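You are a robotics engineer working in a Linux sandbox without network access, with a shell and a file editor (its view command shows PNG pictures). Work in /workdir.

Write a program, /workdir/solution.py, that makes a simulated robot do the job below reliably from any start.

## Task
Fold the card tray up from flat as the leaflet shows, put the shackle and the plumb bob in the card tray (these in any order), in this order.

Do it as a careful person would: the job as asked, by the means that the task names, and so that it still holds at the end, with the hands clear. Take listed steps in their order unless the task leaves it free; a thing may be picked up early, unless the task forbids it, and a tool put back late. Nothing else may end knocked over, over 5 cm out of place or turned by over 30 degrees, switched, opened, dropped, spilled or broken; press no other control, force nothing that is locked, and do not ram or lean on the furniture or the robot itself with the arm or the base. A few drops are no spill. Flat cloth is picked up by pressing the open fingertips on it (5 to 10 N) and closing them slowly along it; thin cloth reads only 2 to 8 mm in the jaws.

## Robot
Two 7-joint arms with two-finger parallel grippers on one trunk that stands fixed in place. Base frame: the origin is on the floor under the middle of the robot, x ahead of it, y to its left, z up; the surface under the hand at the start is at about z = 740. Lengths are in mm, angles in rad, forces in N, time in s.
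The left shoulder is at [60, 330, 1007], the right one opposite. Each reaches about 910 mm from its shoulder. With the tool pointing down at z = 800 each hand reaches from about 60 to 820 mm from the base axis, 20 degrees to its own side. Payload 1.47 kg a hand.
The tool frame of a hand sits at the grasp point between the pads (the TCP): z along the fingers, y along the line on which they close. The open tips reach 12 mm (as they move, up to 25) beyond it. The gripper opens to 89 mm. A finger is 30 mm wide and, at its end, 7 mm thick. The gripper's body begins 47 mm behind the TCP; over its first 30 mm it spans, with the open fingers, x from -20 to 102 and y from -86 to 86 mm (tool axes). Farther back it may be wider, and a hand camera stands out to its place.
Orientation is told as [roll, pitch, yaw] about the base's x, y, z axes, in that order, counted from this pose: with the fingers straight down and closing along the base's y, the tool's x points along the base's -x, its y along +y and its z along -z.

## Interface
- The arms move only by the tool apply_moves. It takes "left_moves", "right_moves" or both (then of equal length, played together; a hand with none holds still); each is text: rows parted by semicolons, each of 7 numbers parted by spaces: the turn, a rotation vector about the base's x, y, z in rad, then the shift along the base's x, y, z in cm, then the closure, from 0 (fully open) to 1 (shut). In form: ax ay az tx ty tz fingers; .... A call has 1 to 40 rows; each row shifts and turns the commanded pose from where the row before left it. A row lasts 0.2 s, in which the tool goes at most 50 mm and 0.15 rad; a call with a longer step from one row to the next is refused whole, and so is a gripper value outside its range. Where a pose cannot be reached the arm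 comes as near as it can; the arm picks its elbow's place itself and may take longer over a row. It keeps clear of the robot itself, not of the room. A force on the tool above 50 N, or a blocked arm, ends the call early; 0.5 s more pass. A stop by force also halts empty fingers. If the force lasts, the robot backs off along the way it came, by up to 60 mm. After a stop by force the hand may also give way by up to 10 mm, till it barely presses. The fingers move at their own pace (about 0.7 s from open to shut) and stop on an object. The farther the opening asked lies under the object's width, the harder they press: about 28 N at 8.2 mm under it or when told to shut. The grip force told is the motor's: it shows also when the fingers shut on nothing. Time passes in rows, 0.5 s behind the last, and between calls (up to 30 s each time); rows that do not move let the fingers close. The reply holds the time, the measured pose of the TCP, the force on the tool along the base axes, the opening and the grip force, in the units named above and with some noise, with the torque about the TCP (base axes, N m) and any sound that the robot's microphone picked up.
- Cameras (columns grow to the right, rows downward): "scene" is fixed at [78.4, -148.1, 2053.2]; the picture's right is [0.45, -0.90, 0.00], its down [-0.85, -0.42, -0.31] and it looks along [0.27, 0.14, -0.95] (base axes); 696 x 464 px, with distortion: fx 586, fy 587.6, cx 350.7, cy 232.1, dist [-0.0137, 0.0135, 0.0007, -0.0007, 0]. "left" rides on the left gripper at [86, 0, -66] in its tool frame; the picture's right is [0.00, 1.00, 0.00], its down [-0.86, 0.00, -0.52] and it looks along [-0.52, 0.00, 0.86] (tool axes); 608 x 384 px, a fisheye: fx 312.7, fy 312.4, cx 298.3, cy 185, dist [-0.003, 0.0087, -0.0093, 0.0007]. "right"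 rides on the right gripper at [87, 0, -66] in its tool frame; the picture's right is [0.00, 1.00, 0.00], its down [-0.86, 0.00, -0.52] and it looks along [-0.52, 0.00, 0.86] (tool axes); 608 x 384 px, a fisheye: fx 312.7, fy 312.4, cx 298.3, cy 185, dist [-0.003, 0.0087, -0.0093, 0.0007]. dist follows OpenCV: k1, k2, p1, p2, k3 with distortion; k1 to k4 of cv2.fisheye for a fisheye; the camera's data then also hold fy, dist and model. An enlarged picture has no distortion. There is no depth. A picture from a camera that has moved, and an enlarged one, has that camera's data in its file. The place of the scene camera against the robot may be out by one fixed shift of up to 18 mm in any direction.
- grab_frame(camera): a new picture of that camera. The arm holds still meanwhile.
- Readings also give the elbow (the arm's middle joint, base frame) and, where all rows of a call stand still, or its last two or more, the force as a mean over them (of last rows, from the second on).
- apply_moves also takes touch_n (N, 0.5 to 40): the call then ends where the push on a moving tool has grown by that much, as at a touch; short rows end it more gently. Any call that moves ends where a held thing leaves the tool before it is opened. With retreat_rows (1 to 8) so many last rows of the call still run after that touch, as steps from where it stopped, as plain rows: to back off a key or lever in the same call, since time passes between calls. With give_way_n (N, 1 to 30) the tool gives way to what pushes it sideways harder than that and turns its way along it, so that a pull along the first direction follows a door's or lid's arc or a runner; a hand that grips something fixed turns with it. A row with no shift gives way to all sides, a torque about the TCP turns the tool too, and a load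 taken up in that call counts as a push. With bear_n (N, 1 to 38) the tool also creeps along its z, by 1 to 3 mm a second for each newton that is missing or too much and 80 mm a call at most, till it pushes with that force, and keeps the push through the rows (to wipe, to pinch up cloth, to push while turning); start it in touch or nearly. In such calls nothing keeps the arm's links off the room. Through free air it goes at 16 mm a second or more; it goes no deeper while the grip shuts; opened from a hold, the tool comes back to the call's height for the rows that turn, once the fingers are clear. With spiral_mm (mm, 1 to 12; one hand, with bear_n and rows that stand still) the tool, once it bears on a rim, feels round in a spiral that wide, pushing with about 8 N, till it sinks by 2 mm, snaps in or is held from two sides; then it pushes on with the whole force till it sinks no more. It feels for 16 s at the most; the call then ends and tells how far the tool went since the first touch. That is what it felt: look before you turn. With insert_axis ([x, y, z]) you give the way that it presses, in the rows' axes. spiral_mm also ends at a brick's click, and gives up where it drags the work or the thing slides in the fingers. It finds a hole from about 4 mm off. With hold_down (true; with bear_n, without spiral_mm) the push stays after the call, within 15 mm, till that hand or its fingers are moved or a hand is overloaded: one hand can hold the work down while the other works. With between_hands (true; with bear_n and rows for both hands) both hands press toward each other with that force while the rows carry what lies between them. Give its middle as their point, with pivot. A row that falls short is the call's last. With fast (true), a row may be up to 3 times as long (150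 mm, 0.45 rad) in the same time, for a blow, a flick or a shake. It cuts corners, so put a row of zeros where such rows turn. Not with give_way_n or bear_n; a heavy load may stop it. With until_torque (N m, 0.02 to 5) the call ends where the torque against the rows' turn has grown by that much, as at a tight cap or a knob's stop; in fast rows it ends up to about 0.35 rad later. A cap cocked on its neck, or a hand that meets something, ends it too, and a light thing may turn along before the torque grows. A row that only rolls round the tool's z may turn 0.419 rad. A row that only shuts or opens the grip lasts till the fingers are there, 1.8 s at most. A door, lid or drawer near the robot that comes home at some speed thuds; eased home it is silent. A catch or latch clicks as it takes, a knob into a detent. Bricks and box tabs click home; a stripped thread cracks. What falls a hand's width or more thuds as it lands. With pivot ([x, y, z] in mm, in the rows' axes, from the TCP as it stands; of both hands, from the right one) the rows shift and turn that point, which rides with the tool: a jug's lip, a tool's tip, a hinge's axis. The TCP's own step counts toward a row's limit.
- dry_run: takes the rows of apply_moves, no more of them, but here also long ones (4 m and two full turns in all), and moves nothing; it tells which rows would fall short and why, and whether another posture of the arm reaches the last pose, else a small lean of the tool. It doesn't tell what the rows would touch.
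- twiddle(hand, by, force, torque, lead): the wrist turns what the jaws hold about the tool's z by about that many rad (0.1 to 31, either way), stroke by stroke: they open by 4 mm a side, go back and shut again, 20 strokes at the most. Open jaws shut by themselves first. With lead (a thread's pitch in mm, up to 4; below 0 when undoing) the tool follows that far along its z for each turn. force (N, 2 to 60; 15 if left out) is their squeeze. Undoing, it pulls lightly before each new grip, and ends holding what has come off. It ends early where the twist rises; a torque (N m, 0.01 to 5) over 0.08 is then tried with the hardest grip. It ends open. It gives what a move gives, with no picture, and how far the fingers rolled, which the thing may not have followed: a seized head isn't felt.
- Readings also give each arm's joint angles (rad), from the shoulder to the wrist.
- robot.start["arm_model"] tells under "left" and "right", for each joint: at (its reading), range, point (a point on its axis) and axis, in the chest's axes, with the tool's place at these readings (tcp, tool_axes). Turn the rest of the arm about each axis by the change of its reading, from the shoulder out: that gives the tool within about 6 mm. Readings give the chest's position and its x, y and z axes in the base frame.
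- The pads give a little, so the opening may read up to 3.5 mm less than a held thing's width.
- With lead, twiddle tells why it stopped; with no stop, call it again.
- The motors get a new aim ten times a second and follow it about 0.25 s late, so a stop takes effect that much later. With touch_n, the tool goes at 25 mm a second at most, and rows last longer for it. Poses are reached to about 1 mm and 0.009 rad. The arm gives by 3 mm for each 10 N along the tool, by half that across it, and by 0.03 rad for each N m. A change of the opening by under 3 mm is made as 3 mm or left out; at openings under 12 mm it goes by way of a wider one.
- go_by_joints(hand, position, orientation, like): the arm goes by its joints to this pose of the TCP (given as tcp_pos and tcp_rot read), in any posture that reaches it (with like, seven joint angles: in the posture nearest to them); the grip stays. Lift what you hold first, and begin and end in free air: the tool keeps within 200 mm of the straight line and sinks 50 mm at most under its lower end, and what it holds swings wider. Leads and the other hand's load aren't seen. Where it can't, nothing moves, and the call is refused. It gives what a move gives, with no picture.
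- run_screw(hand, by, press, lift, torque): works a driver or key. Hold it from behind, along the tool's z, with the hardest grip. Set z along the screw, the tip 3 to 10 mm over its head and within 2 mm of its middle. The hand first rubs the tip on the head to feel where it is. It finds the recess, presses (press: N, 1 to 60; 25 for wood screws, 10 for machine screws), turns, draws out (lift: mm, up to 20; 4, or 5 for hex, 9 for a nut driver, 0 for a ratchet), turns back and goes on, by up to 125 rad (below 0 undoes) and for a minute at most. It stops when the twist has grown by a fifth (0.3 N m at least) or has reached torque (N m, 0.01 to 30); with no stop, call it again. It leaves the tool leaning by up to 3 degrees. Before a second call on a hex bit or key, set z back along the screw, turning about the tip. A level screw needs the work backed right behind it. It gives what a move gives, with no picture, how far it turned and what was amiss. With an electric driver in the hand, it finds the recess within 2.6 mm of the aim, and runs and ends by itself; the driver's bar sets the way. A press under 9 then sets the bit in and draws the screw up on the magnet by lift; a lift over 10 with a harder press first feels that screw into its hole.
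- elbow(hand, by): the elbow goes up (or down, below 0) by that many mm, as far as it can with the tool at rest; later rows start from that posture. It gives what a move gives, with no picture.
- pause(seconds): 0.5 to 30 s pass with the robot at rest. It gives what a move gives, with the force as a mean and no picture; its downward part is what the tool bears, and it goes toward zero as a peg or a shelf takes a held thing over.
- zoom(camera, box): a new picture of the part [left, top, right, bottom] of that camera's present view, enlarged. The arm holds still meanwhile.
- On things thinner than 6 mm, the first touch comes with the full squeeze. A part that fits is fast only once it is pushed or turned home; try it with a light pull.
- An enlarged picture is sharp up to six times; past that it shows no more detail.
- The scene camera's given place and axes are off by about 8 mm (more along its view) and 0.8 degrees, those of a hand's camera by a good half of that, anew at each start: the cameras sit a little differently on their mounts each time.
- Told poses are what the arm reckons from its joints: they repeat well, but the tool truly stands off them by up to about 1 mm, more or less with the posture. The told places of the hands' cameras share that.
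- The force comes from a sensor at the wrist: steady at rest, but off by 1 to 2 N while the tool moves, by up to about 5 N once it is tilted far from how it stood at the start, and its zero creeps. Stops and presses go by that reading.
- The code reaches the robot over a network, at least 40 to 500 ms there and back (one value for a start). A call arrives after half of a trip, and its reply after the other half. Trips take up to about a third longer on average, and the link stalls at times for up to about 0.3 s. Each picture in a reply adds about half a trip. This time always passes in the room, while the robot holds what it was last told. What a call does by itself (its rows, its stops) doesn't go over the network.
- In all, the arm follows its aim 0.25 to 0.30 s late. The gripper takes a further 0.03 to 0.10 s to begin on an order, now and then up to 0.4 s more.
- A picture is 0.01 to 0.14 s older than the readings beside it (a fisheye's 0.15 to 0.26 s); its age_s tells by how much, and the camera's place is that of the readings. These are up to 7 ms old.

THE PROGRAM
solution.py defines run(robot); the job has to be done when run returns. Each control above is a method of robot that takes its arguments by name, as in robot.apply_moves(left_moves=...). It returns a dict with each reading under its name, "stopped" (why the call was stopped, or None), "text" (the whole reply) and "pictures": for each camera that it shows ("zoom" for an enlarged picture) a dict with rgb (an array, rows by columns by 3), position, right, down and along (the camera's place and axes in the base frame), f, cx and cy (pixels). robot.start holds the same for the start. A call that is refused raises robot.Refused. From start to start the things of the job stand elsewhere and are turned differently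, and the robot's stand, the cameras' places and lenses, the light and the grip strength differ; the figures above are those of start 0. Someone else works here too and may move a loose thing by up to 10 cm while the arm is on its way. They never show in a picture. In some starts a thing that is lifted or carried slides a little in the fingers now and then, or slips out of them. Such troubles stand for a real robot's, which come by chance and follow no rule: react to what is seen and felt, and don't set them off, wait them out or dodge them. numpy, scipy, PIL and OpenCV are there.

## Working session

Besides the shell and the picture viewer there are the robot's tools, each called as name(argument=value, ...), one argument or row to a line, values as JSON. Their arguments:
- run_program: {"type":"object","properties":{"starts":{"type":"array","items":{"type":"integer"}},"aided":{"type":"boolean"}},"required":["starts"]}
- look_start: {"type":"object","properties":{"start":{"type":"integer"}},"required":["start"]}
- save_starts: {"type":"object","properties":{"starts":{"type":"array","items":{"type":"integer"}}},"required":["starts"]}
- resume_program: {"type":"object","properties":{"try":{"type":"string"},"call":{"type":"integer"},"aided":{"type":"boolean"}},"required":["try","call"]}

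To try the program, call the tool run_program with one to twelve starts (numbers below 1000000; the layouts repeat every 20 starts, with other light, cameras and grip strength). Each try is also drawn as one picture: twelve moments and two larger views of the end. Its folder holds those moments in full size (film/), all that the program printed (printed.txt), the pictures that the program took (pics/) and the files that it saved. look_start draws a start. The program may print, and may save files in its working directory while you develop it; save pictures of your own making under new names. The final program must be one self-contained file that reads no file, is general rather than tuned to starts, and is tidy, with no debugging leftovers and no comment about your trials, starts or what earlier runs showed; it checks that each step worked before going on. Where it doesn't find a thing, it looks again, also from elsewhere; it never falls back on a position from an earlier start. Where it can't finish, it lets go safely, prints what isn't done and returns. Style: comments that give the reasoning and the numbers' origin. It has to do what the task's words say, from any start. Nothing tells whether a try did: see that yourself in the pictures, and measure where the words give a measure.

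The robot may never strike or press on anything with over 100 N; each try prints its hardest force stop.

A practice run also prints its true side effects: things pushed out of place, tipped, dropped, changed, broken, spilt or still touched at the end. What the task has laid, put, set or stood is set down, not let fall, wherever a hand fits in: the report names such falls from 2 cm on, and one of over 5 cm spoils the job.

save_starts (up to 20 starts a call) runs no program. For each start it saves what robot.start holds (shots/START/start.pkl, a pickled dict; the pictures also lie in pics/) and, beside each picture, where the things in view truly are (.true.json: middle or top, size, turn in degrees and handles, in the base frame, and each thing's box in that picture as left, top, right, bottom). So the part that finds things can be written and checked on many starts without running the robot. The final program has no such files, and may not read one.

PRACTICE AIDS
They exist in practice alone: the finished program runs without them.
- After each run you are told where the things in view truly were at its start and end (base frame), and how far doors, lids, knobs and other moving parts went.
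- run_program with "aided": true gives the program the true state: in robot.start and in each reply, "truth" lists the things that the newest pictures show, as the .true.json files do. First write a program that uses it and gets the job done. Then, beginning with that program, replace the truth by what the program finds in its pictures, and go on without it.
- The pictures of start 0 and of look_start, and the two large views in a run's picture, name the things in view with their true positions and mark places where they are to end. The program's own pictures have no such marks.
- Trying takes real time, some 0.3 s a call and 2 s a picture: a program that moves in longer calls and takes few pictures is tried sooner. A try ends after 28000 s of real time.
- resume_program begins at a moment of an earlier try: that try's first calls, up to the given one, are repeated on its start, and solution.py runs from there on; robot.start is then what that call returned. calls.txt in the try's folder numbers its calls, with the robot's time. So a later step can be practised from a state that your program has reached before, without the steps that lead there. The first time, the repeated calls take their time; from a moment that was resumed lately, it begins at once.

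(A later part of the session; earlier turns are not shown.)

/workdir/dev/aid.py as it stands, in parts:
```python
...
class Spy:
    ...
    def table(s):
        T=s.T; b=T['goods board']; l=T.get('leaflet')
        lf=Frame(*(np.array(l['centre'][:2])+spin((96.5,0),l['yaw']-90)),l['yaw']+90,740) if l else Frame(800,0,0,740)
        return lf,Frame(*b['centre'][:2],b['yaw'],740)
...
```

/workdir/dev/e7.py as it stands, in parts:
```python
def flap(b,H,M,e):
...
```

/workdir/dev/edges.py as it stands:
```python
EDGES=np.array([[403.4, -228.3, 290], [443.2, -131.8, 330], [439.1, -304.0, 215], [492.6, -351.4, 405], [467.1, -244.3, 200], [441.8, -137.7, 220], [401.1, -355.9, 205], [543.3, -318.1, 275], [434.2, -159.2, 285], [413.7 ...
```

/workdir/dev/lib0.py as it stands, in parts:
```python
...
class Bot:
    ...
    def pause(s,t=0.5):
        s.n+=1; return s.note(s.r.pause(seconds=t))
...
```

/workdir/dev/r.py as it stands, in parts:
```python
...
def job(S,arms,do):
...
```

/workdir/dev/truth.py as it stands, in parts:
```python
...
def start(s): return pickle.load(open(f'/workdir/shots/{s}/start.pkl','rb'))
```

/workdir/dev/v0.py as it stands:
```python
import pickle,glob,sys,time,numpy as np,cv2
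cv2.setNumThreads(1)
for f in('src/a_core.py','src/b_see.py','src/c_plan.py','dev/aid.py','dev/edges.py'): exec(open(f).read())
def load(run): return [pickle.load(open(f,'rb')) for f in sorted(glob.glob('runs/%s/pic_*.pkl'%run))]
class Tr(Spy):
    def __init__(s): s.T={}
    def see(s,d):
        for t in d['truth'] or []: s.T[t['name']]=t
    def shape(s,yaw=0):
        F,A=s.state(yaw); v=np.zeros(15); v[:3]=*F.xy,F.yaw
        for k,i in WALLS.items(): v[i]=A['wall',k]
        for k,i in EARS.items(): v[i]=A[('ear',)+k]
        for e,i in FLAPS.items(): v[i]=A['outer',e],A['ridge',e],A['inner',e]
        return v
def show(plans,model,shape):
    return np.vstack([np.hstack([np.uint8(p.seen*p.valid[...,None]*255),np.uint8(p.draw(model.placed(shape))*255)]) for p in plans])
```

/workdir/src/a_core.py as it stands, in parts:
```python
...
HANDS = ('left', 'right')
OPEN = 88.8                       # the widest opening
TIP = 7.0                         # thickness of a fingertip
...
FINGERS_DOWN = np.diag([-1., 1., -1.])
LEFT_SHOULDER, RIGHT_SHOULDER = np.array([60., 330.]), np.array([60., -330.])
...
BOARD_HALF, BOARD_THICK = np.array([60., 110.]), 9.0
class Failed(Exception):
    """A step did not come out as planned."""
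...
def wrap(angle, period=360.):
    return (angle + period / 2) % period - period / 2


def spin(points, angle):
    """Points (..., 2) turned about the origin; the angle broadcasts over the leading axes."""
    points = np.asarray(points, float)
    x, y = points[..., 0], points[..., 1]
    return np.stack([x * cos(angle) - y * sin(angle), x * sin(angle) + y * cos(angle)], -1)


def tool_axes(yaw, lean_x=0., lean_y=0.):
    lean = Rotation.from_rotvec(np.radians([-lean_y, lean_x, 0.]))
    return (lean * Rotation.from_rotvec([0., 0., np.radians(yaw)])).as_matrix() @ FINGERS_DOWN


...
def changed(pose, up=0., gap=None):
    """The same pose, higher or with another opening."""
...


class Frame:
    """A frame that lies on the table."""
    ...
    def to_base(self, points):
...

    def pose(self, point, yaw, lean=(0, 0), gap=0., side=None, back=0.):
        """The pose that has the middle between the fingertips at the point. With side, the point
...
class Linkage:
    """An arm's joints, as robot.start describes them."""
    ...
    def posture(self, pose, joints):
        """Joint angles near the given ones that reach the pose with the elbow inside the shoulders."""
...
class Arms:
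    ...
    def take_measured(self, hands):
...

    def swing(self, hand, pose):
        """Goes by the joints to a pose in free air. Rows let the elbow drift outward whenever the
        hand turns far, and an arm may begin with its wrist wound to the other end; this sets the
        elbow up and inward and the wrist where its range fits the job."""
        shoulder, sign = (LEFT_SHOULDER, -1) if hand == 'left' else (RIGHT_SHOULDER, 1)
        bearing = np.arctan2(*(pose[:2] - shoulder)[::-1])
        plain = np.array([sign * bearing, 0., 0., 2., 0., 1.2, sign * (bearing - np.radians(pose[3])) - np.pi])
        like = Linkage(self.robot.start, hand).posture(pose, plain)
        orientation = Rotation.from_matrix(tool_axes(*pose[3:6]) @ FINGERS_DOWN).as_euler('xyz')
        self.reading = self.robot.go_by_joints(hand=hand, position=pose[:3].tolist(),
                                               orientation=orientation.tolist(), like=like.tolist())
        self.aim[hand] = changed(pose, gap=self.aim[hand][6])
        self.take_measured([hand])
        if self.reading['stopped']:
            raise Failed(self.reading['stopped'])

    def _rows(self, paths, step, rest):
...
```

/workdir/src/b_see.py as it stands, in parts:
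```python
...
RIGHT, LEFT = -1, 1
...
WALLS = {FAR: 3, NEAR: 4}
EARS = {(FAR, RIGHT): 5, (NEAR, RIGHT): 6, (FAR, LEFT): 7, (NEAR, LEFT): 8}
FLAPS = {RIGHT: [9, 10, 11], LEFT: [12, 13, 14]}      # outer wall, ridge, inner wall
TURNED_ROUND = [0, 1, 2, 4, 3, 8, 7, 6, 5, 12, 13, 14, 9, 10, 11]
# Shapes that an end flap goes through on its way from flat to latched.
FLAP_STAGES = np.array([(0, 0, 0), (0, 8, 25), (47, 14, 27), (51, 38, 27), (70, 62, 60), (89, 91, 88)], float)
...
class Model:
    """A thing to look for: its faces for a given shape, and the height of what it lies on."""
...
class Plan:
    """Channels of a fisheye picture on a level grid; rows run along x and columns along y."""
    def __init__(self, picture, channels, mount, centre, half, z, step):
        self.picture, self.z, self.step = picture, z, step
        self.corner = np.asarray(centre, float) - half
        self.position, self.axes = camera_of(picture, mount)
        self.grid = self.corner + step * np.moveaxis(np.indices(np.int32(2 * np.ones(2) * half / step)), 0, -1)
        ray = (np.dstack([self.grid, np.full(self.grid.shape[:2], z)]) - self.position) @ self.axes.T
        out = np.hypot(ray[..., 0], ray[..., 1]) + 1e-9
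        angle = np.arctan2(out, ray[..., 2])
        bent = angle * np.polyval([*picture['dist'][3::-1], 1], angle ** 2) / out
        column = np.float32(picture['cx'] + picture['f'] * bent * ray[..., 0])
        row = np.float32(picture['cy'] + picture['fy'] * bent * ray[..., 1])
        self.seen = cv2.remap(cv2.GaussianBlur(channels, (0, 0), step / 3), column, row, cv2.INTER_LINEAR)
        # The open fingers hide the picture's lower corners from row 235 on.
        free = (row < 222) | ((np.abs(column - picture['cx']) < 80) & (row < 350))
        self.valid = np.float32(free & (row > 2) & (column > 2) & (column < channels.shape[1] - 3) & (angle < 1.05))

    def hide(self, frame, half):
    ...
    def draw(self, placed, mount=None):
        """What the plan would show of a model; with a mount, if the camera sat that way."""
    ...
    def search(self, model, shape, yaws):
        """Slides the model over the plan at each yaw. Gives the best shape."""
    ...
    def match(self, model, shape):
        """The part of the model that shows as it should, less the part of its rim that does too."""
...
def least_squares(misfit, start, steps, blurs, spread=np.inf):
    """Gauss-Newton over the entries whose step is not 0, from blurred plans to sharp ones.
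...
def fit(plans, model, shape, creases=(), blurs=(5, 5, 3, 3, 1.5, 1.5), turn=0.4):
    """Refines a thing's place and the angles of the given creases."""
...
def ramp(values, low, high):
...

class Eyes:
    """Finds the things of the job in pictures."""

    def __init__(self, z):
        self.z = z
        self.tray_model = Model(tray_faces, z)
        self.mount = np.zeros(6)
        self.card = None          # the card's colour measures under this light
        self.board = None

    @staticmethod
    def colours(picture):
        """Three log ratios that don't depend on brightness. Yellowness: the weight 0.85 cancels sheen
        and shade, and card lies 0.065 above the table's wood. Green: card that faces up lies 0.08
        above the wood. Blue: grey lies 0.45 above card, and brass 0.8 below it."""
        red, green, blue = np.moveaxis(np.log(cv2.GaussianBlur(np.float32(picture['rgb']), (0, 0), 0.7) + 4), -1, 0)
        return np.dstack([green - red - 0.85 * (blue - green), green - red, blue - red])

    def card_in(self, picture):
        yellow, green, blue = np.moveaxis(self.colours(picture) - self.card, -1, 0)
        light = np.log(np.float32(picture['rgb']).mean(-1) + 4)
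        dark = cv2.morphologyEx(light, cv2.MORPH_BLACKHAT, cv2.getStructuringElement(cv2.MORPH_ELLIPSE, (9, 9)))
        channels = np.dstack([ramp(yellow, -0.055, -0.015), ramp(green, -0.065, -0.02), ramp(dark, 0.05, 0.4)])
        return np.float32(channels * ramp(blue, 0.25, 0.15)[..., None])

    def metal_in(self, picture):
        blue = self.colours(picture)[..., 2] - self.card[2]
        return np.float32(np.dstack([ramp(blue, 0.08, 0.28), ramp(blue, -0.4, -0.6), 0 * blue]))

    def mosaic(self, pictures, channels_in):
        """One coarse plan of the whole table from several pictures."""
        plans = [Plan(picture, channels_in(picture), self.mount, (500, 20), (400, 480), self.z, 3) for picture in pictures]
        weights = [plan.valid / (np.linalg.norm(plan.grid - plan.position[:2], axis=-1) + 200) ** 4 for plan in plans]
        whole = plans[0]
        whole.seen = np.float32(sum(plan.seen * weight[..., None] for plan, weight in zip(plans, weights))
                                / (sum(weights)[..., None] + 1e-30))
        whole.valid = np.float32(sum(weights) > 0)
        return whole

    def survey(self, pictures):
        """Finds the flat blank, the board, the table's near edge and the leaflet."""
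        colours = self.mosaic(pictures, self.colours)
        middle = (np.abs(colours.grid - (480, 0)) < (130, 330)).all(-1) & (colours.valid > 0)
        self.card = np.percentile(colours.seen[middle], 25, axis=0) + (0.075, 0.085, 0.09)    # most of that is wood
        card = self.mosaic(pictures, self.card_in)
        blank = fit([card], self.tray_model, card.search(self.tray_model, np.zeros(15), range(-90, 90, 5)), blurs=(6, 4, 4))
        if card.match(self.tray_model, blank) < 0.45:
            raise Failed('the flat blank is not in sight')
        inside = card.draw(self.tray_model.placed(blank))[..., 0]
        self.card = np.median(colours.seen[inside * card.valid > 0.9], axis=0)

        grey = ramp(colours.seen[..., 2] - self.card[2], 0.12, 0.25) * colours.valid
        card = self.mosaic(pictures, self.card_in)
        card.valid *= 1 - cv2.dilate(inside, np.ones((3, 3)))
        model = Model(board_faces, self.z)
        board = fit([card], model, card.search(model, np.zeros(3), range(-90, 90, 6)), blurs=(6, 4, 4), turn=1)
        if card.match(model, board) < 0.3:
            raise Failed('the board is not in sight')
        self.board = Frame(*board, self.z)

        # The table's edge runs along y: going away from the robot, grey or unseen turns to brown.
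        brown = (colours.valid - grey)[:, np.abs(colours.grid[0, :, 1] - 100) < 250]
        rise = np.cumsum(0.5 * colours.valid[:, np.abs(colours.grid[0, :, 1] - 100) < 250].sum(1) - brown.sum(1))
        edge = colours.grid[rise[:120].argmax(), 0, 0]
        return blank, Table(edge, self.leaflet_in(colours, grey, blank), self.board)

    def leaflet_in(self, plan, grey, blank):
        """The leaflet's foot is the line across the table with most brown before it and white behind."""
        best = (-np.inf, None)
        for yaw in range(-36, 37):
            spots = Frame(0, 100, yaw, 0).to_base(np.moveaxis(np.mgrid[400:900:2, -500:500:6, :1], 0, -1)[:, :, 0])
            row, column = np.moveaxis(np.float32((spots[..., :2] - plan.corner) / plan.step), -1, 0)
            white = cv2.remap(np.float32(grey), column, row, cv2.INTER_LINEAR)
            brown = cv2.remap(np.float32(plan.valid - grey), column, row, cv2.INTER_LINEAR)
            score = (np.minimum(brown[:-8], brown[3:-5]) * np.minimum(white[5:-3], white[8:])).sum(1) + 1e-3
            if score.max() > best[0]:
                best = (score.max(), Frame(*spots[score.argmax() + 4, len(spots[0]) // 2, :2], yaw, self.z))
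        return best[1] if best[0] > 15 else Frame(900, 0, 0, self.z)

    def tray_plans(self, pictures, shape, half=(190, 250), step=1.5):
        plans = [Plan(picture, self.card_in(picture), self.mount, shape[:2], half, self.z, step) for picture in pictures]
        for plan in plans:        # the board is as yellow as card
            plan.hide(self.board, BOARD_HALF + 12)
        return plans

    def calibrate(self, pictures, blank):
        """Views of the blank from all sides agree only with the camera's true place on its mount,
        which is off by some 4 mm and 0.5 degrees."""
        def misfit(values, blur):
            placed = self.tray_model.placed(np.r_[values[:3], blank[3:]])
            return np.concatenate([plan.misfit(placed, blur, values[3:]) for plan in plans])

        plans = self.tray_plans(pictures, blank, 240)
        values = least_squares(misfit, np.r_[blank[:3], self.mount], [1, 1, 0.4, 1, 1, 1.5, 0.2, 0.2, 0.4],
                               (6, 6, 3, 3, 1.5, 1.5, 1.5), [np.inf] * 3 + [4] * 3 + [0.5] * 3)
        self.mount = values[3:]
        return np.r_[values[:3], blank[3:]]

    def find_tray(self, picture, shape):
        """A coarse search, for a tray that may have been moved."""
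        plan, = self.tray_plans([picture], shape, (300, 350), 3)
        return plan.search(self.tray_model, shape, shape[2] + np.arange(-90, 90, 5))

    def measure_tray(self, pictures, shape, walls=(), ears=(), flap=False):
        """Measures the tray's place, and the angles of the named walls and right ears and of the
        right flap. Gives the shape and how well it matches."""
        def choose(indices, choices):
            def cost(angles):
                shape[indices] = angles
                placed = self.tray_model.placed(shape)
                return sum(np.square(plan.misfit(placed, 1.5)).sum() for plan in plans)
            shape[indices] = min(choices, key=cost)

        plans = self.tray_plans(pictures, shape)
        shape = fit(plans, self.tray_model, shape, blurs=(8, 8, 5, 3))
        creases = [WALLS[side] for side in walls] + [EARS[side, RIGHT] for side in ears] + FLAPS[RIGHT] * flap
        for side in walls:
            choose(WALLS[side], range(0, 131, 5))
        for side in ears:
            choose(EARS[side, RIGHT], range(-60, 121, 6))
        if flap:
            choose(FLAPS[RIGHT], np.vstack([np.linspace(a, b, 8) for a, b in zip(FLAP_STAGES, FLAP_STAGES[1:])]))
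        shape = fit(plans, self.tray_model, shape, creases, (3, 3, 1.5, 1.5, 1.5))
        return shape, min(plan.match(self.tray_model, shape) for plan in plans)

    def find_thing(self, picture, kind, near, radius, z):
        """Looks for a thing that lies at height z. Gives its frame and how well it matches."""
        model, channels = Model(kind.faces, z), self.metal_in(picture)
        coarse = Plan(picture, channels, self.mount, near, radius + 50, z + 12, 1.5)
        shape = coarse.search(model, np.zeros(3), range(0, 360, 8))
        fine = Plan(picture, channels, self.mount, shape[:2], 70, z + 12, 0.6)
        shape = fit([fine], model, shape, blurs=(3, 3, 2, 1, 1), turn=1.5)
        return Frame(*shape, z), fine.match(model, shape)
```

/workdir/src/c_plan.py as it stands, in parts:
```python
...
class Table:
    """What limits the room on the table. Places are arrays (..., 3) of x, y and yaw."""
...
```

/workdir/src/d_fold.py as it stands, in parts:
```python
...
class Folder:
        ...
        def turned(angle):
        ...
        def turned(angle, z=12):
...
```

```bash
cd /workdir; for r in runs/04[2-4]*; do echo $r $(ls $r | grep pic_ | sed 's/pic_//;s/.pkl//' | tr '\n' ' '); done; cat dev/sheet.py; python3 dev/sheet.py v/o.png 3 1 runs/045_start5/pic_{320,323,339,342,353,355}.pkl
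```

```text
runs/042_start5 001
runs/043_start5 001 006 008 010 012 014 016 018 023 025 027 029 031 033 035 040 042 044 046 048 050 052
runs/044_start11 005 008 010 012 014 016 018 020 031 033 056 058
runs/044_start16 005 008 010 012 014 016 018 020 031 033 057 059
runs/044_start5 005 008 010 012 014 016 018 020 032 034
runs/044_start7 005 008 010 012 014 016 018 020 032 034
import sys,pickle,numpy as np,cv2
out,cols,scale=sys.argv[1],int(sys.argv[2]),float(sys.argv[3]); ims=[]
for f in sys.argv[4:]:
    im=pickle.load(open(f,'rb'))['pic']['rgb'][:,:,::-1].copy(); im=cv2.resize(im,(int(608*scale),int(384*scale)),interpolation=cv2.INTER_AREA if scale<1 else cv2.INTER_CUBIC)
    cv2.putText(im,f.split('/')[-2][-7:]+f[-8:-4],(4,14),0,.45,(0,0,255),1); ims.append(im)
while len(ims)%cols: ims.append(ims[0]*0)
cv2.imwrite('v/%s.png'%out,np.vstack([np.hstack(ims[i:i+cols]) for i in range(0,len(ims),cols)]))
```

View /workdir/v/o.png

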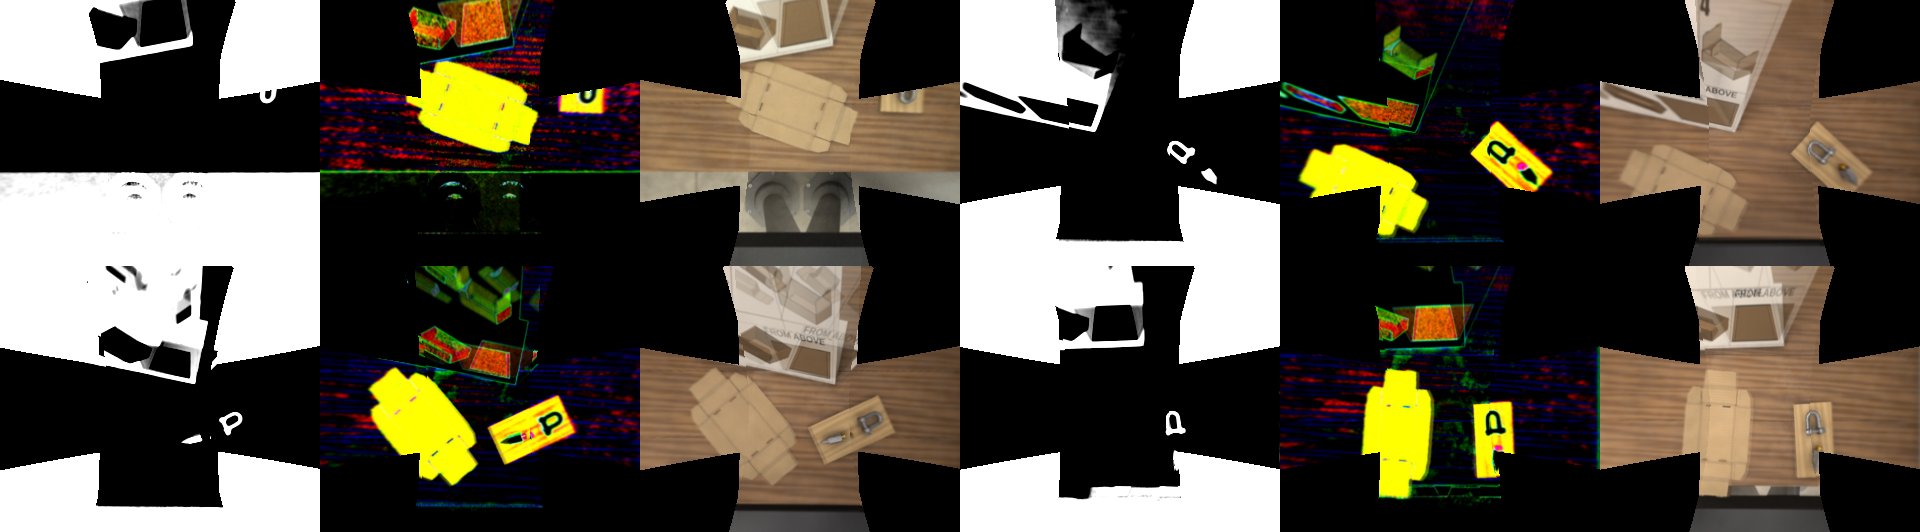

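```bash
cd /workdir; python3 dev/sheet.py o 3 1 runs/045_start5/pic_{005,008,320,323,342,355}.pkl
```

```text
(no output)
```

View /workdir/v/o.png

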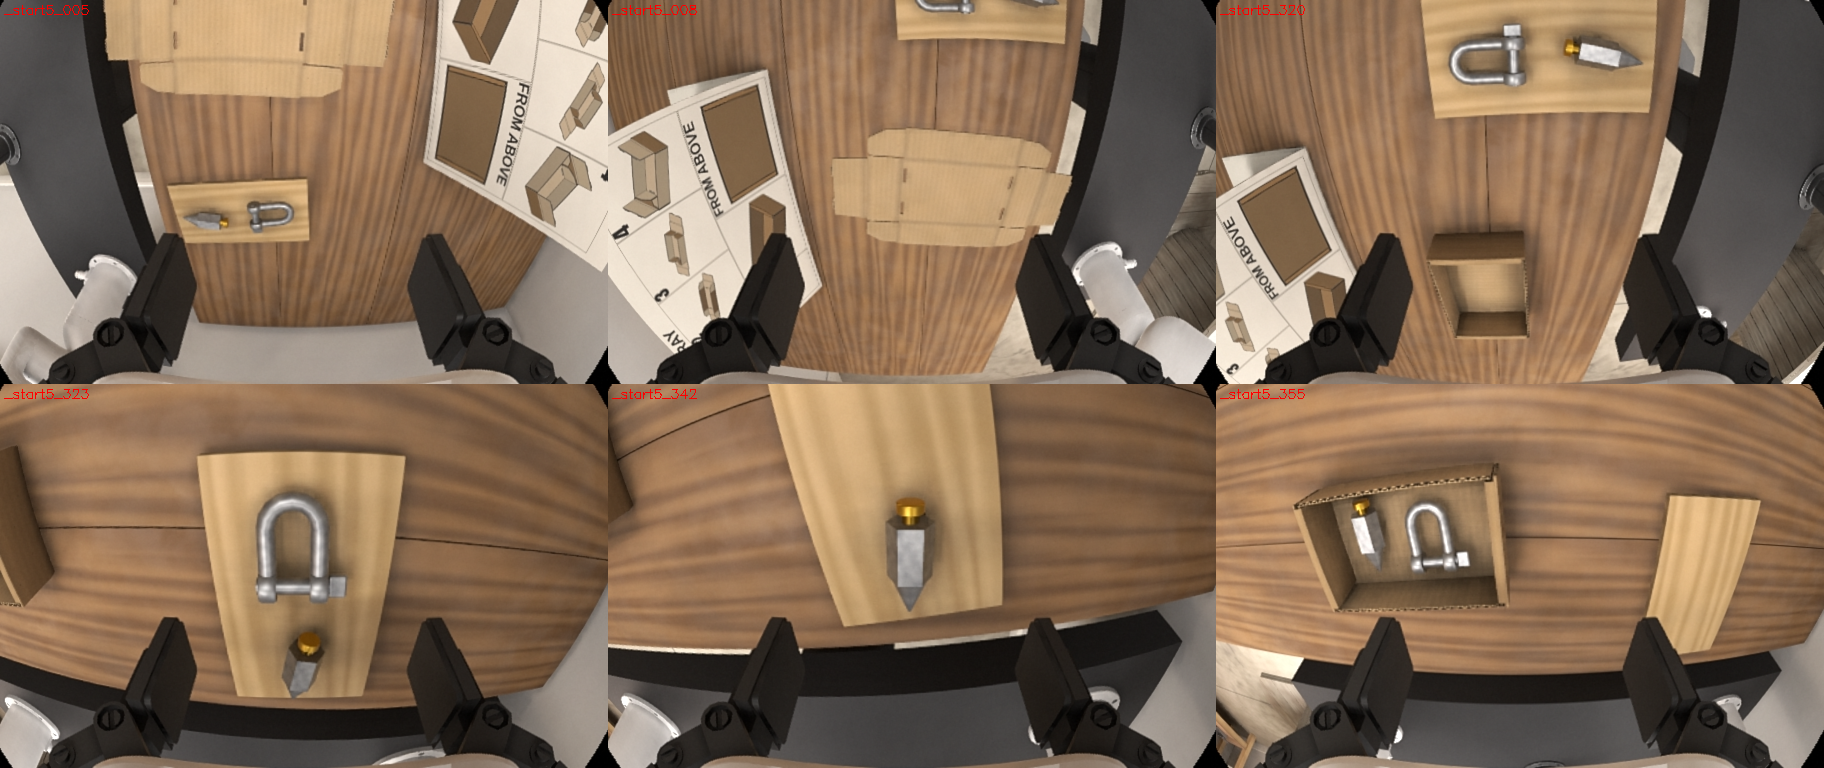

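```bash
cd /workdir; ls runs/045_start5 | grep -v pic_; cat > dev/mv.py <<'E'
import pickle,glob,numpy as np,sys
for run in sorted(glob.glob('runs/*')):
    last={}; o=[]
    for f in sorted(glob.glob(run+'/pic_*.pkl')):
        d=pickle.load(open(f,'rb'))
        for t in d.get('truth') or []:
            n=t['name']
            if n in('shackle','plumb bob','leaflet','goods board','card tray'):
                c=np.array(t['centre'][:2])
                if n in last and np.linalg.norm(c-last[n][0])>8 and (n!='card tray' or int(f[-7:-4])<22): o.append('%s %s->%s %s'%(n,last[n][1],f[-7:-4],(c-last[n][0]).round()))
                last[n]=(c,f[-7:-4])
    if o: print(run,o)
E
python3 dev/mv.py | cut -c1-220
```

```text
calls.txt
film
film.png
log.txt
pics
printed.txt
solution.py
runs/045_start5 ['shackle 323->334 [ 11. 280.]', 'plumb bob 342->353 [120. 350.]']
```

```bash
cd /workdir; python3 - <<'E'
import pickle,json,glob,numpy as np
for i in range(20):
    s=pickle.load(open('shots/%d/start.pkl'%i,'rb')); T={}
    for f in glob.glob('shots/%d/**/*.true.json'%i,recursive=True):
        j=json.load(open(f)); 
        for t in (j if isinstance(j,list) else j.get('things',j)): T[t['name']]=t
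    g=lambda n:np.round(T[n]['centre']).astype(int).tolist()+[round(T[n]['yaw'])] if n in T else None
    print(i,s['chest position'][2],'L',np.int32(s['left_tcp_pos']),'R',np.int32(s['right_tcp_pos']),'tray',g('card tray'),'board',g('goods board'),'sh',g('shackle'),'bob',g('plumb bob'),'lf',g('leaflet'))
print(s.keys()); print(s['text'][:600])
E
```

```text
0 1007.0 L [480 183 992] R [ 403 -228 1071] tray [467, 109, 741, 45] board [432, -198, 744, -53] sh [475, -165, 759, -52] bob [388, -231, 761, 27] lf None
1 1007.2 L [ 426  179 1019] R [ 443 -131 1012] tray [533, 151, 741, 149] board [470, -193, 744, 2] sh [468, -139, 759, 2] bob [472, -248, 761, 82] lf None
2 1006.9 L [ 434  158 1068] R [ 439 -304 1002] tray [471, 99, 741, 80] board [382, -271, 744, -38] sh [415, -228, 759, -38] bob [348, -315, 761, 42] lf None
3 1006.9 L [ 435  155 1060] R [ 492 -351 1021] tray [572, 41, 741, -110] board [666, -280, 744, 88] sh [611, -278, 759, 88] bob [721, -282, 761, 168] lf None
4 1006.8 L [ 405  224 1063] R [ 467 -244  983] tray [434, 123, 741, 94] board [509, -175, 744, 21] sh [490, -125, 759, 21] bob [529, -227, 761, 101] lf [653, 266, 873, -85]
5 1007.0 L [470 217 988] R [ 441 -137  988] tray [394, 151, 741, 176] board [376, -145, 744, -87] sh [430, -142, 759, -87] bob [321, -148, 761, -7] lf [745, 163, 873, -87]
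6 1007.1 L [ 462   16 1017] R [ 401 -355 1083] tray [354, -24, 741, -109] board [404, -305, 744, 132] sh [364, -342, 759, 132] bob [444, -268, 761, -148] lf [691, 62, 873, -105]
7 1007.0 L [ 432  163 1000] R [ 543 -318 1000] tray [437, 122, 741, 173] board [469, -264, 744, -51] sh [510, -230, 759, -51] bob [426, -299, 761, 29] lf None
8 1007.0 L [ 427  179 1030] R [ 434 -159 1049] tray [447, 186, 741, 109] board [457, -222, 744, 132] sh [417, -259, 759, 132] bob [498, -185, 761, -148] lf None
9 1007.2 L [ 414  205 1059] R [ 413 -207 1053] tray [429, 146, 741, -65] board [453, -196, 744, 172] sh [445, -250, 759, 172] bob [460, -142, 761, -108] lf None
10 1006.9 L [ 411  212 1028] R [ 441 -139  997] tray [529, 156, 741, 93] board [409, -193, 744, -125] sh [453, -224, 759, -125] bob [364, -161, 761, -45] lf None
11 1006.9 L [ 406  222 1052] R [ 488  -66 1034] tray [329, 248, 741, -115] board [409, -191, 744, -43] sh [445, -151, 759, -43] bob [371, -232, 761, 37] lf [637, 274, 873, -103]
12 1007.1 L [ 439  267 1034] R [ 433 -163 1007] tray [402, 146, 741, -49] board [418, -168, 744, 21] sh [398, -118, 759, 21] bob [438, -219, 761, 101] lf [663, 239, 873, -78]
13 1006.9 L [ 401  230 1052] R [ 439 -144 1018] tray [466, 168, 741, -73] board [433, -211, 744, -164] sh [449, -262, 759, -164] bob [418, -158, 761, -84] lf None
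14 1007.0 L [436 154 988] R [ 426 -179 1037] tray [424, 98, 741, -119] board [423, -185, 744, -47] sh [462, -148, 759, -47] bob [383, -223, 761, 33] lf None
15 1007.0 L [438 149 994] R [ 485 -222  981] tray [419, 111, 741, 74] board [474, -196, 744, -2] sh [475, -142, 759, -2] bob [472, -251, 761, 78] lf None
16 1006.8 L [ 418  198 1024] R [ 524  -86 1017] tray [415, 184, 741, 40] board [407, -135, 744, -155] sh [430, -184, 759, -155] bob [384, -85, 761, -75] lf [676, 98, 873, -101]
17 1007.0 L [ 445  125 1037] R [ 400 -232 1046] tray [453, 83, 741, -133] board [455, -202, 744, -125] sh [499, -233, 759, -125] bob [409, -171, 761, -45] lf None
18 1007.1 L [ 410  213 1059] R [ 378 -101 1077] tray [467, 138, 741, 88] board [576, -155, 744, 103] sh [524, -168, 759, 103] bob [630, -142, 761, -177] lf None
19 1007.2 L [ 433  163 1015] R [ 434 -159 1016] tray [474, 128, 741, -117] board [434, -178, 744, 69] sh [383, -158, 759, 69] bob [485, -197, 761, 149] lf None
dict_keys(['stopped', 'text', 't', 'left_tcp_pos', 'left_tcp_rot', 'left_force', 'left_ft_torque', 'left_finger_gap', 'left_grip_force', 'left_joint angles', 'left_elbow', 'right_tcp_pos', 'right_tcp_rot', 'right_force', 'right_ft_torque', 'right_finger_gap', 'right_grip_force', 'right_joint angles', 'right_elbow', 'chest position', 'chest axes', 'pictures', 'arm_model'])
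t: 0.0
left_tcp_pos: [433.2, 163.4, 1015.3]
left_tcp_rot: [0.0, 0.0, 0.0]
left_force: [0.0, 0.0, 0.0]
left_ft_torque: [0.0, 0.0, 0.0]
left_finger_gap: 88.8
left_grip_force: 0.1
left_joint angles: [1.101, -0.286, -0.609, 2.14, -0.171, 1.244, -2.574]
left_elbow: [68.0, 381.0, 1299.8]
right_tcp_pos: [434.5, -159.3, 1016.6]
right_tcp_rot: [0.002, -0.001, 0.0]
right_force: [0.0, 0.0, 0.0]
right_ft_torque: [0.0, 0.0, 0.0]
right_finger_gap: 88.8
right_grip_force: 0.1
right_joint angles: [0.944, -0.253, -0.466, 2.133, -0.119, 1.236, -2.613]
right_elbow: [63.1, -366.1, 1302.1]
chest position: [-0.0, 0.
```

```bash
cd /workdir; python3 - <<'E'
import re
def sub(f,a,b):
    s=open(f).read(); assert s.count(a)==1,(f,a,s.count(a)); open(f,'w').write(s.replace(a,b))
# ---- core
sub('src/a_core.py','''    def swing(self, hand, pose):
        """Goes by the joints to a pose in free air. Rows let the elbow drift outward whenever the
        hand turns far, and an arm may begin with its wrist wound to the other end; this sets the
        elbow up and inward and the wrist where its range fits the job."""
        shoulder, sign = (LEFT_SHOULDER, -1) if hand == 'left' else (RIGHT_SHOULDER, 1)
        bearing = np.arctan2(*(pose[:2] - shoulder)[::-1])
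        plain = np.array([sign * bearing, 0., 0., 2., 0., 1.2, sign * (bearing - np.radians(pose[3])) - np.pi])
        like = Linkage(self.robot.start, hand).posture(pose, plain)
        orientation = Rotation.from_matrix(tool_axes(*pose[3:6]) @ FINGERS_DOWN).as_euler('xyz')
        self.reading = self.robot.go_by_joints(hand=hand, position=pose[:3].tolist(),
                                               orientation=orientation.tolist(), like=like.tolist())
        self.aim[hand] = changed(pose, gap=self.aim[hand][6])
        self.take_measured([hand])
        if self.reading['stopped']:
            raise Failed(self.reading['stopped'])
''','''    def plain_posture(self, hand, pose):
        """The elbow up and inward, and the wrist where its range fits the job."""
        shoulder, sign = (LEFT_SHOULDER, -1) if hand == 'left' else (RIGHT_SHOULDER, 1)
        bearing = np.arctan2(*(pose[:2] - shoulder)[::-1])
        guess = np.array([sign * bearing, 0., 0., 2., 0., 1.2, sign * (bearing - np.radians(pose[3])) - np.pi])
        return Linkage(self.robot.start, hand).posture(pose, guess)

    def swing(self, hand, pose):
        """Goes by the joints to a pose in free air, and arrives in the plain posture."""
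        orientation = Rotation.from_matrix(tool_axes(*pose[3:6]) @ FINGERS_DOWN).as_euler('xyz')
        try:
            stopped = self.robot.go_by_joints(hand=hand, position=pose[:3].tolist(), orientation=orientation.tolist(),
                                              like=self.plain_posture(hand, pose).tolist())['stopped']
        except self.robot.Refused as refusal:
            raise Failed(refusal)
        self.reading = self.robot.pause(seconds=0.5)
        self.aim[hand] = changed(pose, gap=self.aim[hand][6])
        self.take_measured([hand])
        if stopped:
            raise Failed(stopped)

    def settle(self, hand):
        """Rows let the elbow drift outward whenever the hand turns far; this takes it back."""
        if np.abs(self.plain_posture(hand, self.aim[hand]) - self.reading[hand + '_joint angles']).max() > 0.3:
            self.swing(hand, self.aim[hand])
''')
sub('src/a_core.py','''OPEN = 88.8  ''','''TABLE_Z = 740.                    # from the robot's description, like the next three
CAMERA = np.array([87., 0., -66.])    # the hand's camera in the tool's frame
OPEN = 88.8  ''')
# ---- see
sub('src/b_see.py','''        # The open fingers hide the picture's lower corners from row 235 on.
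        free = (row < 222) | ((np.abs(column - picture['cx']) < 80) & (row < 350))
        self.valid = np.float32(free & (row > 2) & (column > 2) & (column < channels.shape[1] - 3) & (angle < 1.05))
''','''        # The open fingers hide two bands that slant outward from row 235 on; the palm begins at row 370.
        aside = np.abs(column - picture['cx'])
        finger = (row > 218) & (aside > 82) & (aside < 175 + 0.9 * (row - 235))
        inside = (row > 2) & (row < 352) & (column > 2) & (column < channels.shape[1] - 3) & (angle < 1.05)
        self.valid = np.float32(inside & ~finger)
''')
s=open('src/b_see.py').read()
a=s.index('class Eyes:')
s=s[:a]+'''class Eyes:
    """Finds the things of the job in pictures."""

    def __init__(self):
        self.tray_model = Model(tray_faces, TABLE_Z)
        self.mount = np.zeros(6)
        self.card = None          # the card's colour measures under this light
        self.board = None

    @staticmethod
    def colours(picture):
        """Three log ratios that don't depend on brightness, and the log of the brightness.
        Yellowness: the weight 0.85 cancels sheen and shade, and card lies 0.065 above the table's wood.
        Green: card that faces up lies 0.08 above the wood.
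        Blue: grey lies 0.45 above card, and brass 0.8 below it."""
        red, green, blue = np.moveaxis(np.log(cv2.GaussianBlur(np.float32(picture['rgb']), (0, 0), 0.7) + 4), -1, 0)
        return np.dstack([green - red - 0.85 * (blue - green), green - red, blue - red, green])

    def card_in(self, picture):
        yellow, green, blue, _ = np.moveaxis(self.colours(picture) - self.card, -1, 0)
        light = np.log(np.float32(picture['rgb']).mean(-1) + 4)
        dark = cv2.morphologyEx(light, cv2.MORPH_BLACKHAT, cv2.getStructuringElement(cv2.MORPH_ELLIPSE, (9, 9)))
        channels = np.dstack([ramp(yellow, -0.055, -0.015), ramp(green, -0.065, -0.02), ramp(dark, 0.05, 0.4)])
        return np.float32(channels * ramp(blue, 0.25, 0.15)[..., None])

    def metal_in(self, picture):
        blue = self.colours(picture)[..., 2] - self.card[2]
        return np.float32(np.dstack([ramp(blue, 0.08, 0.28), ramp(blue, -0.4, -0.6), 0 * blue]))

    def brown_and_white_in(self, picture):
        _, _, blue, light = np.moveaxis(self.colours(picture) - self.card, -1, 0)
        return np.float32(np.dstack([ramp(blue, 0.25, 0.12), ramp(blue, 0.12, 0.25)]) * ramp(light, -1.4, -1)[..., None])

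    def mosaic(self, pictures, channels_in):
        """One coarse plan of the whole table from several pictures; the nearest view counts most."""
        plans = [Plan(picture, channels_in(picture), self.mount, (500, 20), (400, 480), TABLE_Z, 3) for picture in pictures]
        weights = [plan.valid / (np.linalg.norm(plan.grid - plan.position[:2], axis=-1) + 200) ** 4 for plan in plans]
        whole = plans[0]
        whole.seen = np.float32(sum(plan.seen * weight[..., None] for plan, weight in zip(plans, weights))
                                / (sum(weights)[..., None] + 1e-30))
        whole.valid = np.float32(sum(weights) > 0)
        return whole

    def find_blank(self, pictures):
        """Finds the flat blank, or None, and learns the card's colour from it."""
        colours = self.mosaic(pictures, self.colours)
        middle = (np.abs(colours.grid - (500, 0)) < (110, 330)).all(-1) & (colours.valid > 0)
        self.card = np.percentile(colours.seen[middle], 25, axis=0) + (0.075, 0.085, 0.09, 0.4)    # most of that is wood
        card = self.mosaic(pictures, self.card_in)
        blank = fit([card], self.tray_model, card.search(self.tray_model, np.zeros(15), range(-90, 90, 5)), blurs=(6, 4, 4))
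        if card.match(self.tray_model, blank) < 0.45:
            return None
        inside = card.draw(self.tray_model.placed(blank))[..., 0]
        self.card = np.median(colours.seen[inside * card.valid > 0.9], axis=0)
        return blank

    def find_board(self, pictures, blank):
        """Finds the board that the things lie on, or None."""
        card, model = self.mosaic(pictures, self.card_in), Model(board_faces, TABLE_Z)
        card.valid *= 1 - cv2.dilate(card.draw(self.tray_model.placed(blank))[..., 0], np.ones((3, 3)))
        board = fit([card], model, card.search(model, np.zeros(3), range(-90, 90, 6)), blurs=(6, 4, 4), turn=1)
        self.board = Frame(*board, TABLE_Z) if card.match(model, board) > 0.3 else None
        return self.board

    def find_table(self, pictures):
        """The table's near edge runs along y; it is where brown begins. The leaflet's foot is the
        line with most brown before it and white behind."""
        plan = self.mosaic(pictures, self.brown_and_white_in)
        ahead = np.abs(plan.grid[0, :, 1] - 100) < 250
        edge = plan.grid[np.cumsum((0.5 * plan.valid - plan.seen[..., 0])[:120, ahead].sum(1)).argmax(), 0, 0]
        best = (15, Frame(900, 0, 0, TABLE_Z))    # a foot shorter than 15 samples of 6 mm is none
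        for yaw in range(-36, 37):
            spots = Frame(0, 100, yaw, 0).to_base(np.moveaxis(np.mgrid[400:900:2, -500:500:6, :1], 0, -1)[:, :, 0])
            row, column = np.moveaxis(np.float32((spots[..., :2] - plan.corner) / plan.step), -1, 0)
            brown, white = np.moveaxis(cv2.remap(plan.seen, column, row, cv2.INTER_LINEAR), -1, 0)
            score = (np.minimum(brown[:-8], brown[3:-5]) * np.minimum(white[5:-3], white[8:])).sum(1)
            if score.max() > best[0]:
                best = (score.max(), Frame(*spots[score.argmax() + 4, len(spots[0]) // 2, :2], yaw, TABLE_Z))
        return Table(edge, best[1], self.board)

    def tray_plans(self, pictures, shape, half=(190, 250), step=1.5):
        plans = [Plan(picture, self.card_in(picture), self.mount, shape[:2], half, TABLE_Z, step) for picture in pictures]
        for plan in plans:        # the board is as yellow as card
            plan.hide(self.board, BOARD_HALF + 12)
        return plans

    def calibrate(self, pictures, blank):
        """Views of the blank from all sides agree only with the camera's true place on its mount,
        which is off by some 4 mm and 0.5 degrees."""
        def misfit(values, blur):
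            placed = self.tray_model.placed(np.r_[values[:3], blank[3:]])
            return np.concatenate([plan.misfit(placed, blur, values[3:]) for plan in plans])

        plans = self.tray_plans(pictures, blank, 240)
        values = least_squares(misfit, np.r_[blank[:3], self.mount], [1, 1, 0.4, 1, 1, 1.5, 0.2, 0.2, 0.4],
                               (6, 6, 3, 3, 1.5, 1.5, 1.5), [np.inf] * 3 + [4] * 3 + [0.5] * 3)
        self.mount = values[3:]
        return np.r_[values[:3], blank[3:]]

    def find_tray(self, picture, shape):
        """A coarse search, for a tray that may have been moved and turned."""
        plan, = self.tray_plans([picture], shape, (300, 350), 3)
        return plan.search(self.tray_model, shape, shape[2] + np.arange(-180, 180, 5))

    def measure_tray(self, pictures, shape, walls=(), ears=(), flap=False):
        """Measures the tray's place, and the angles of the named walls and right ears and of the
        right flap. Gives the shape and how well it matches."""
        def choose(indices, choices):
            def cost(angles):
                shape[indices] = angles
                placed = self.tray_model.placed(shape)
                return sum(np.square(plan.misfit(placed, 1.5)).sum() for plan in plans)
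            shape[indices] = min(choices, key=cost)

        plans = self.tray_plans(pictures, shape)
        shape = fit(plans, self.tray_model, shape, blurs=(8, 8, 5, 3))
        creases = [WALLS[side] for side in walls] + [EARS[side, RIGHT] for side in ears] + FLAPS[RIGHT] * flap
        for side in walls:
            choose([WALLS[side], EARS[side, RIGHT], EARS[side, LEFT]], WALL_STAGES)
        for side in ears:
            choose(EARS[side, RIGHT], range(-60, 121, 6))
        if flap:
            choose(FLAPS[RIGHT], np.vstack([np.linspace(a, b, 8) for a, b in zip(FLAP_STAGES, FLAP_STAGES[1:])]))
        shape = fit(plans, self.tray_model, shape, creases, (3, 3, 1.5, 1.5, 1.5))
        return shape, min(plan.match(self.tray_model, shape) for plan in plans)

    def find_thing(self, picture, kind, near, radius, z):
        """Looks for a thing that lies at height z. Gives its frame and how well it matches."""
        model, channels = Model(kind.faces, z), self.metal_in(picture)
        coarse = Plan(picture, channels, self.mount, near, radius + 50, z + 12, 1.5)
        shape = coarse.search(model, np.zeros(3), range(0, 360, 8))
        fine = Plan(picture, channels, self.mount, shape[:2], 70, z + 12, 0.6)
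        shape = fit([fine], model, shape, blurs=(3, 3, 2, 1, 1), turn=1.5)
        return Frame(*shape, z), fine.match(model, shape)
'''
s=s.replace('''# Shapes that an end flap''','''# Angles of a wall and its two ears; pressing the wall onto the floor bends the ears outward.
WALL_STAGES = [(wall, 0, 0) for wall in range(0, 101, 5)] + [(wall, -43, -43) for wall in range(60, 131, 5)]
# Shapes that an end flap''')
open('src/b_see.py','w').write(s)
E
cat > dev/v4.py <<'E'
exec(open('dev/v0.py').read())
from types import SimpleNamespace as NS
K=[NS(name='shackle',faces=shackle_faces),NS(name='plumb bob',faces=bob_faces)]
def setup(D,n=8):
    S=Tr(); [S.see(d) for d in D[:n]]; E=Eyes(); tr=S.shape(); lf,bo=S.table(); E.board=Frame(*bo.xy,bo.yaw-90,740)
    P=[d['pic'] for d in D[:n]]
    col=Plan(P[n-2],E.colours(P[n-2]),E.mount,tr[:2],220,740,3); ins=Plan(P[n-2],E.metal_in.__func__(NS(colours=E.colours,card=np.zeros(4)),P[n-2]),E.mount,tr[:2],220,740,3).draw(E.tray_model.placed(tr))[...,0]
    E.card=np.median(col.seen[ins*col.valid>.9],axis=0)
    E.calibrate(P,tr); return S,E
if __name__=='__main__':
    D=load('045_start5'); S,E=setup(D); print(E.mount)
    for d in D[-8:]:
        S.see(d)
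        for k in K:
            t=S.T[k.name]; z=749 if t['centre'][2]>757 else 743; t0=time.process_time()
            F,q=E.find_thing(d['pic'],k,np.array(t['centre'][:2])+(30,-20),100,z)
            yaw=t['yaw']+90*(k is K[0]); print(k.name,spin(F.xy-t['centre'][:2],-yaw),'%.0f q %.2f %.1fs'%(wrap(F.yaw-yaw),q,time.process_time()-t0),end=' | ')
        print()
E
python3 dev/v4.py
```

```text
[-1.3  5.1 -6.4  0.2 -0.   0.1]
shackle [1.9 5.5] 0 q 0.80 0.7s | plumb bob [5.2 0.3] 0 q 0.68 0.5s | 
shackle [-0.2  4.7] 0 q 0.83 0.5s | plumb bob [ 2.6 -0.4] 1 q 0.58 0.5s | 
shackle [0.9 4.2] 0 q 0.81 0.5s | plumb bob [ 5.1 -2.9] 3 q 0.76 0.5s | 
shackle [-0.   5.2] 0 q 0.80 0.5s | plumb bob [ -76.3 -170.3] -111 q 0.29 0.5s | 
shackle [2.4 7.7] -0 q 0.63 0.5s | plumb bob [ 4.9 -0.1] -0 q 0.69 0.5s | 
shackle [ -94.7 -110.3] -114 q 0.00 0.5s | plumb bob [ 4.  -0.2] -0 q 0.61 0.5s | 
shackle [0.7 4.4] 1 q 0.81 0.5s | plumb bob [6.7 0.1] -0 q 0.80 0.5s | 
shackle [0.2 5.3] 0 q 0.81 0.5s | plumb bob [5.3 1.3] -1 q 0.73 0.5s | 
```

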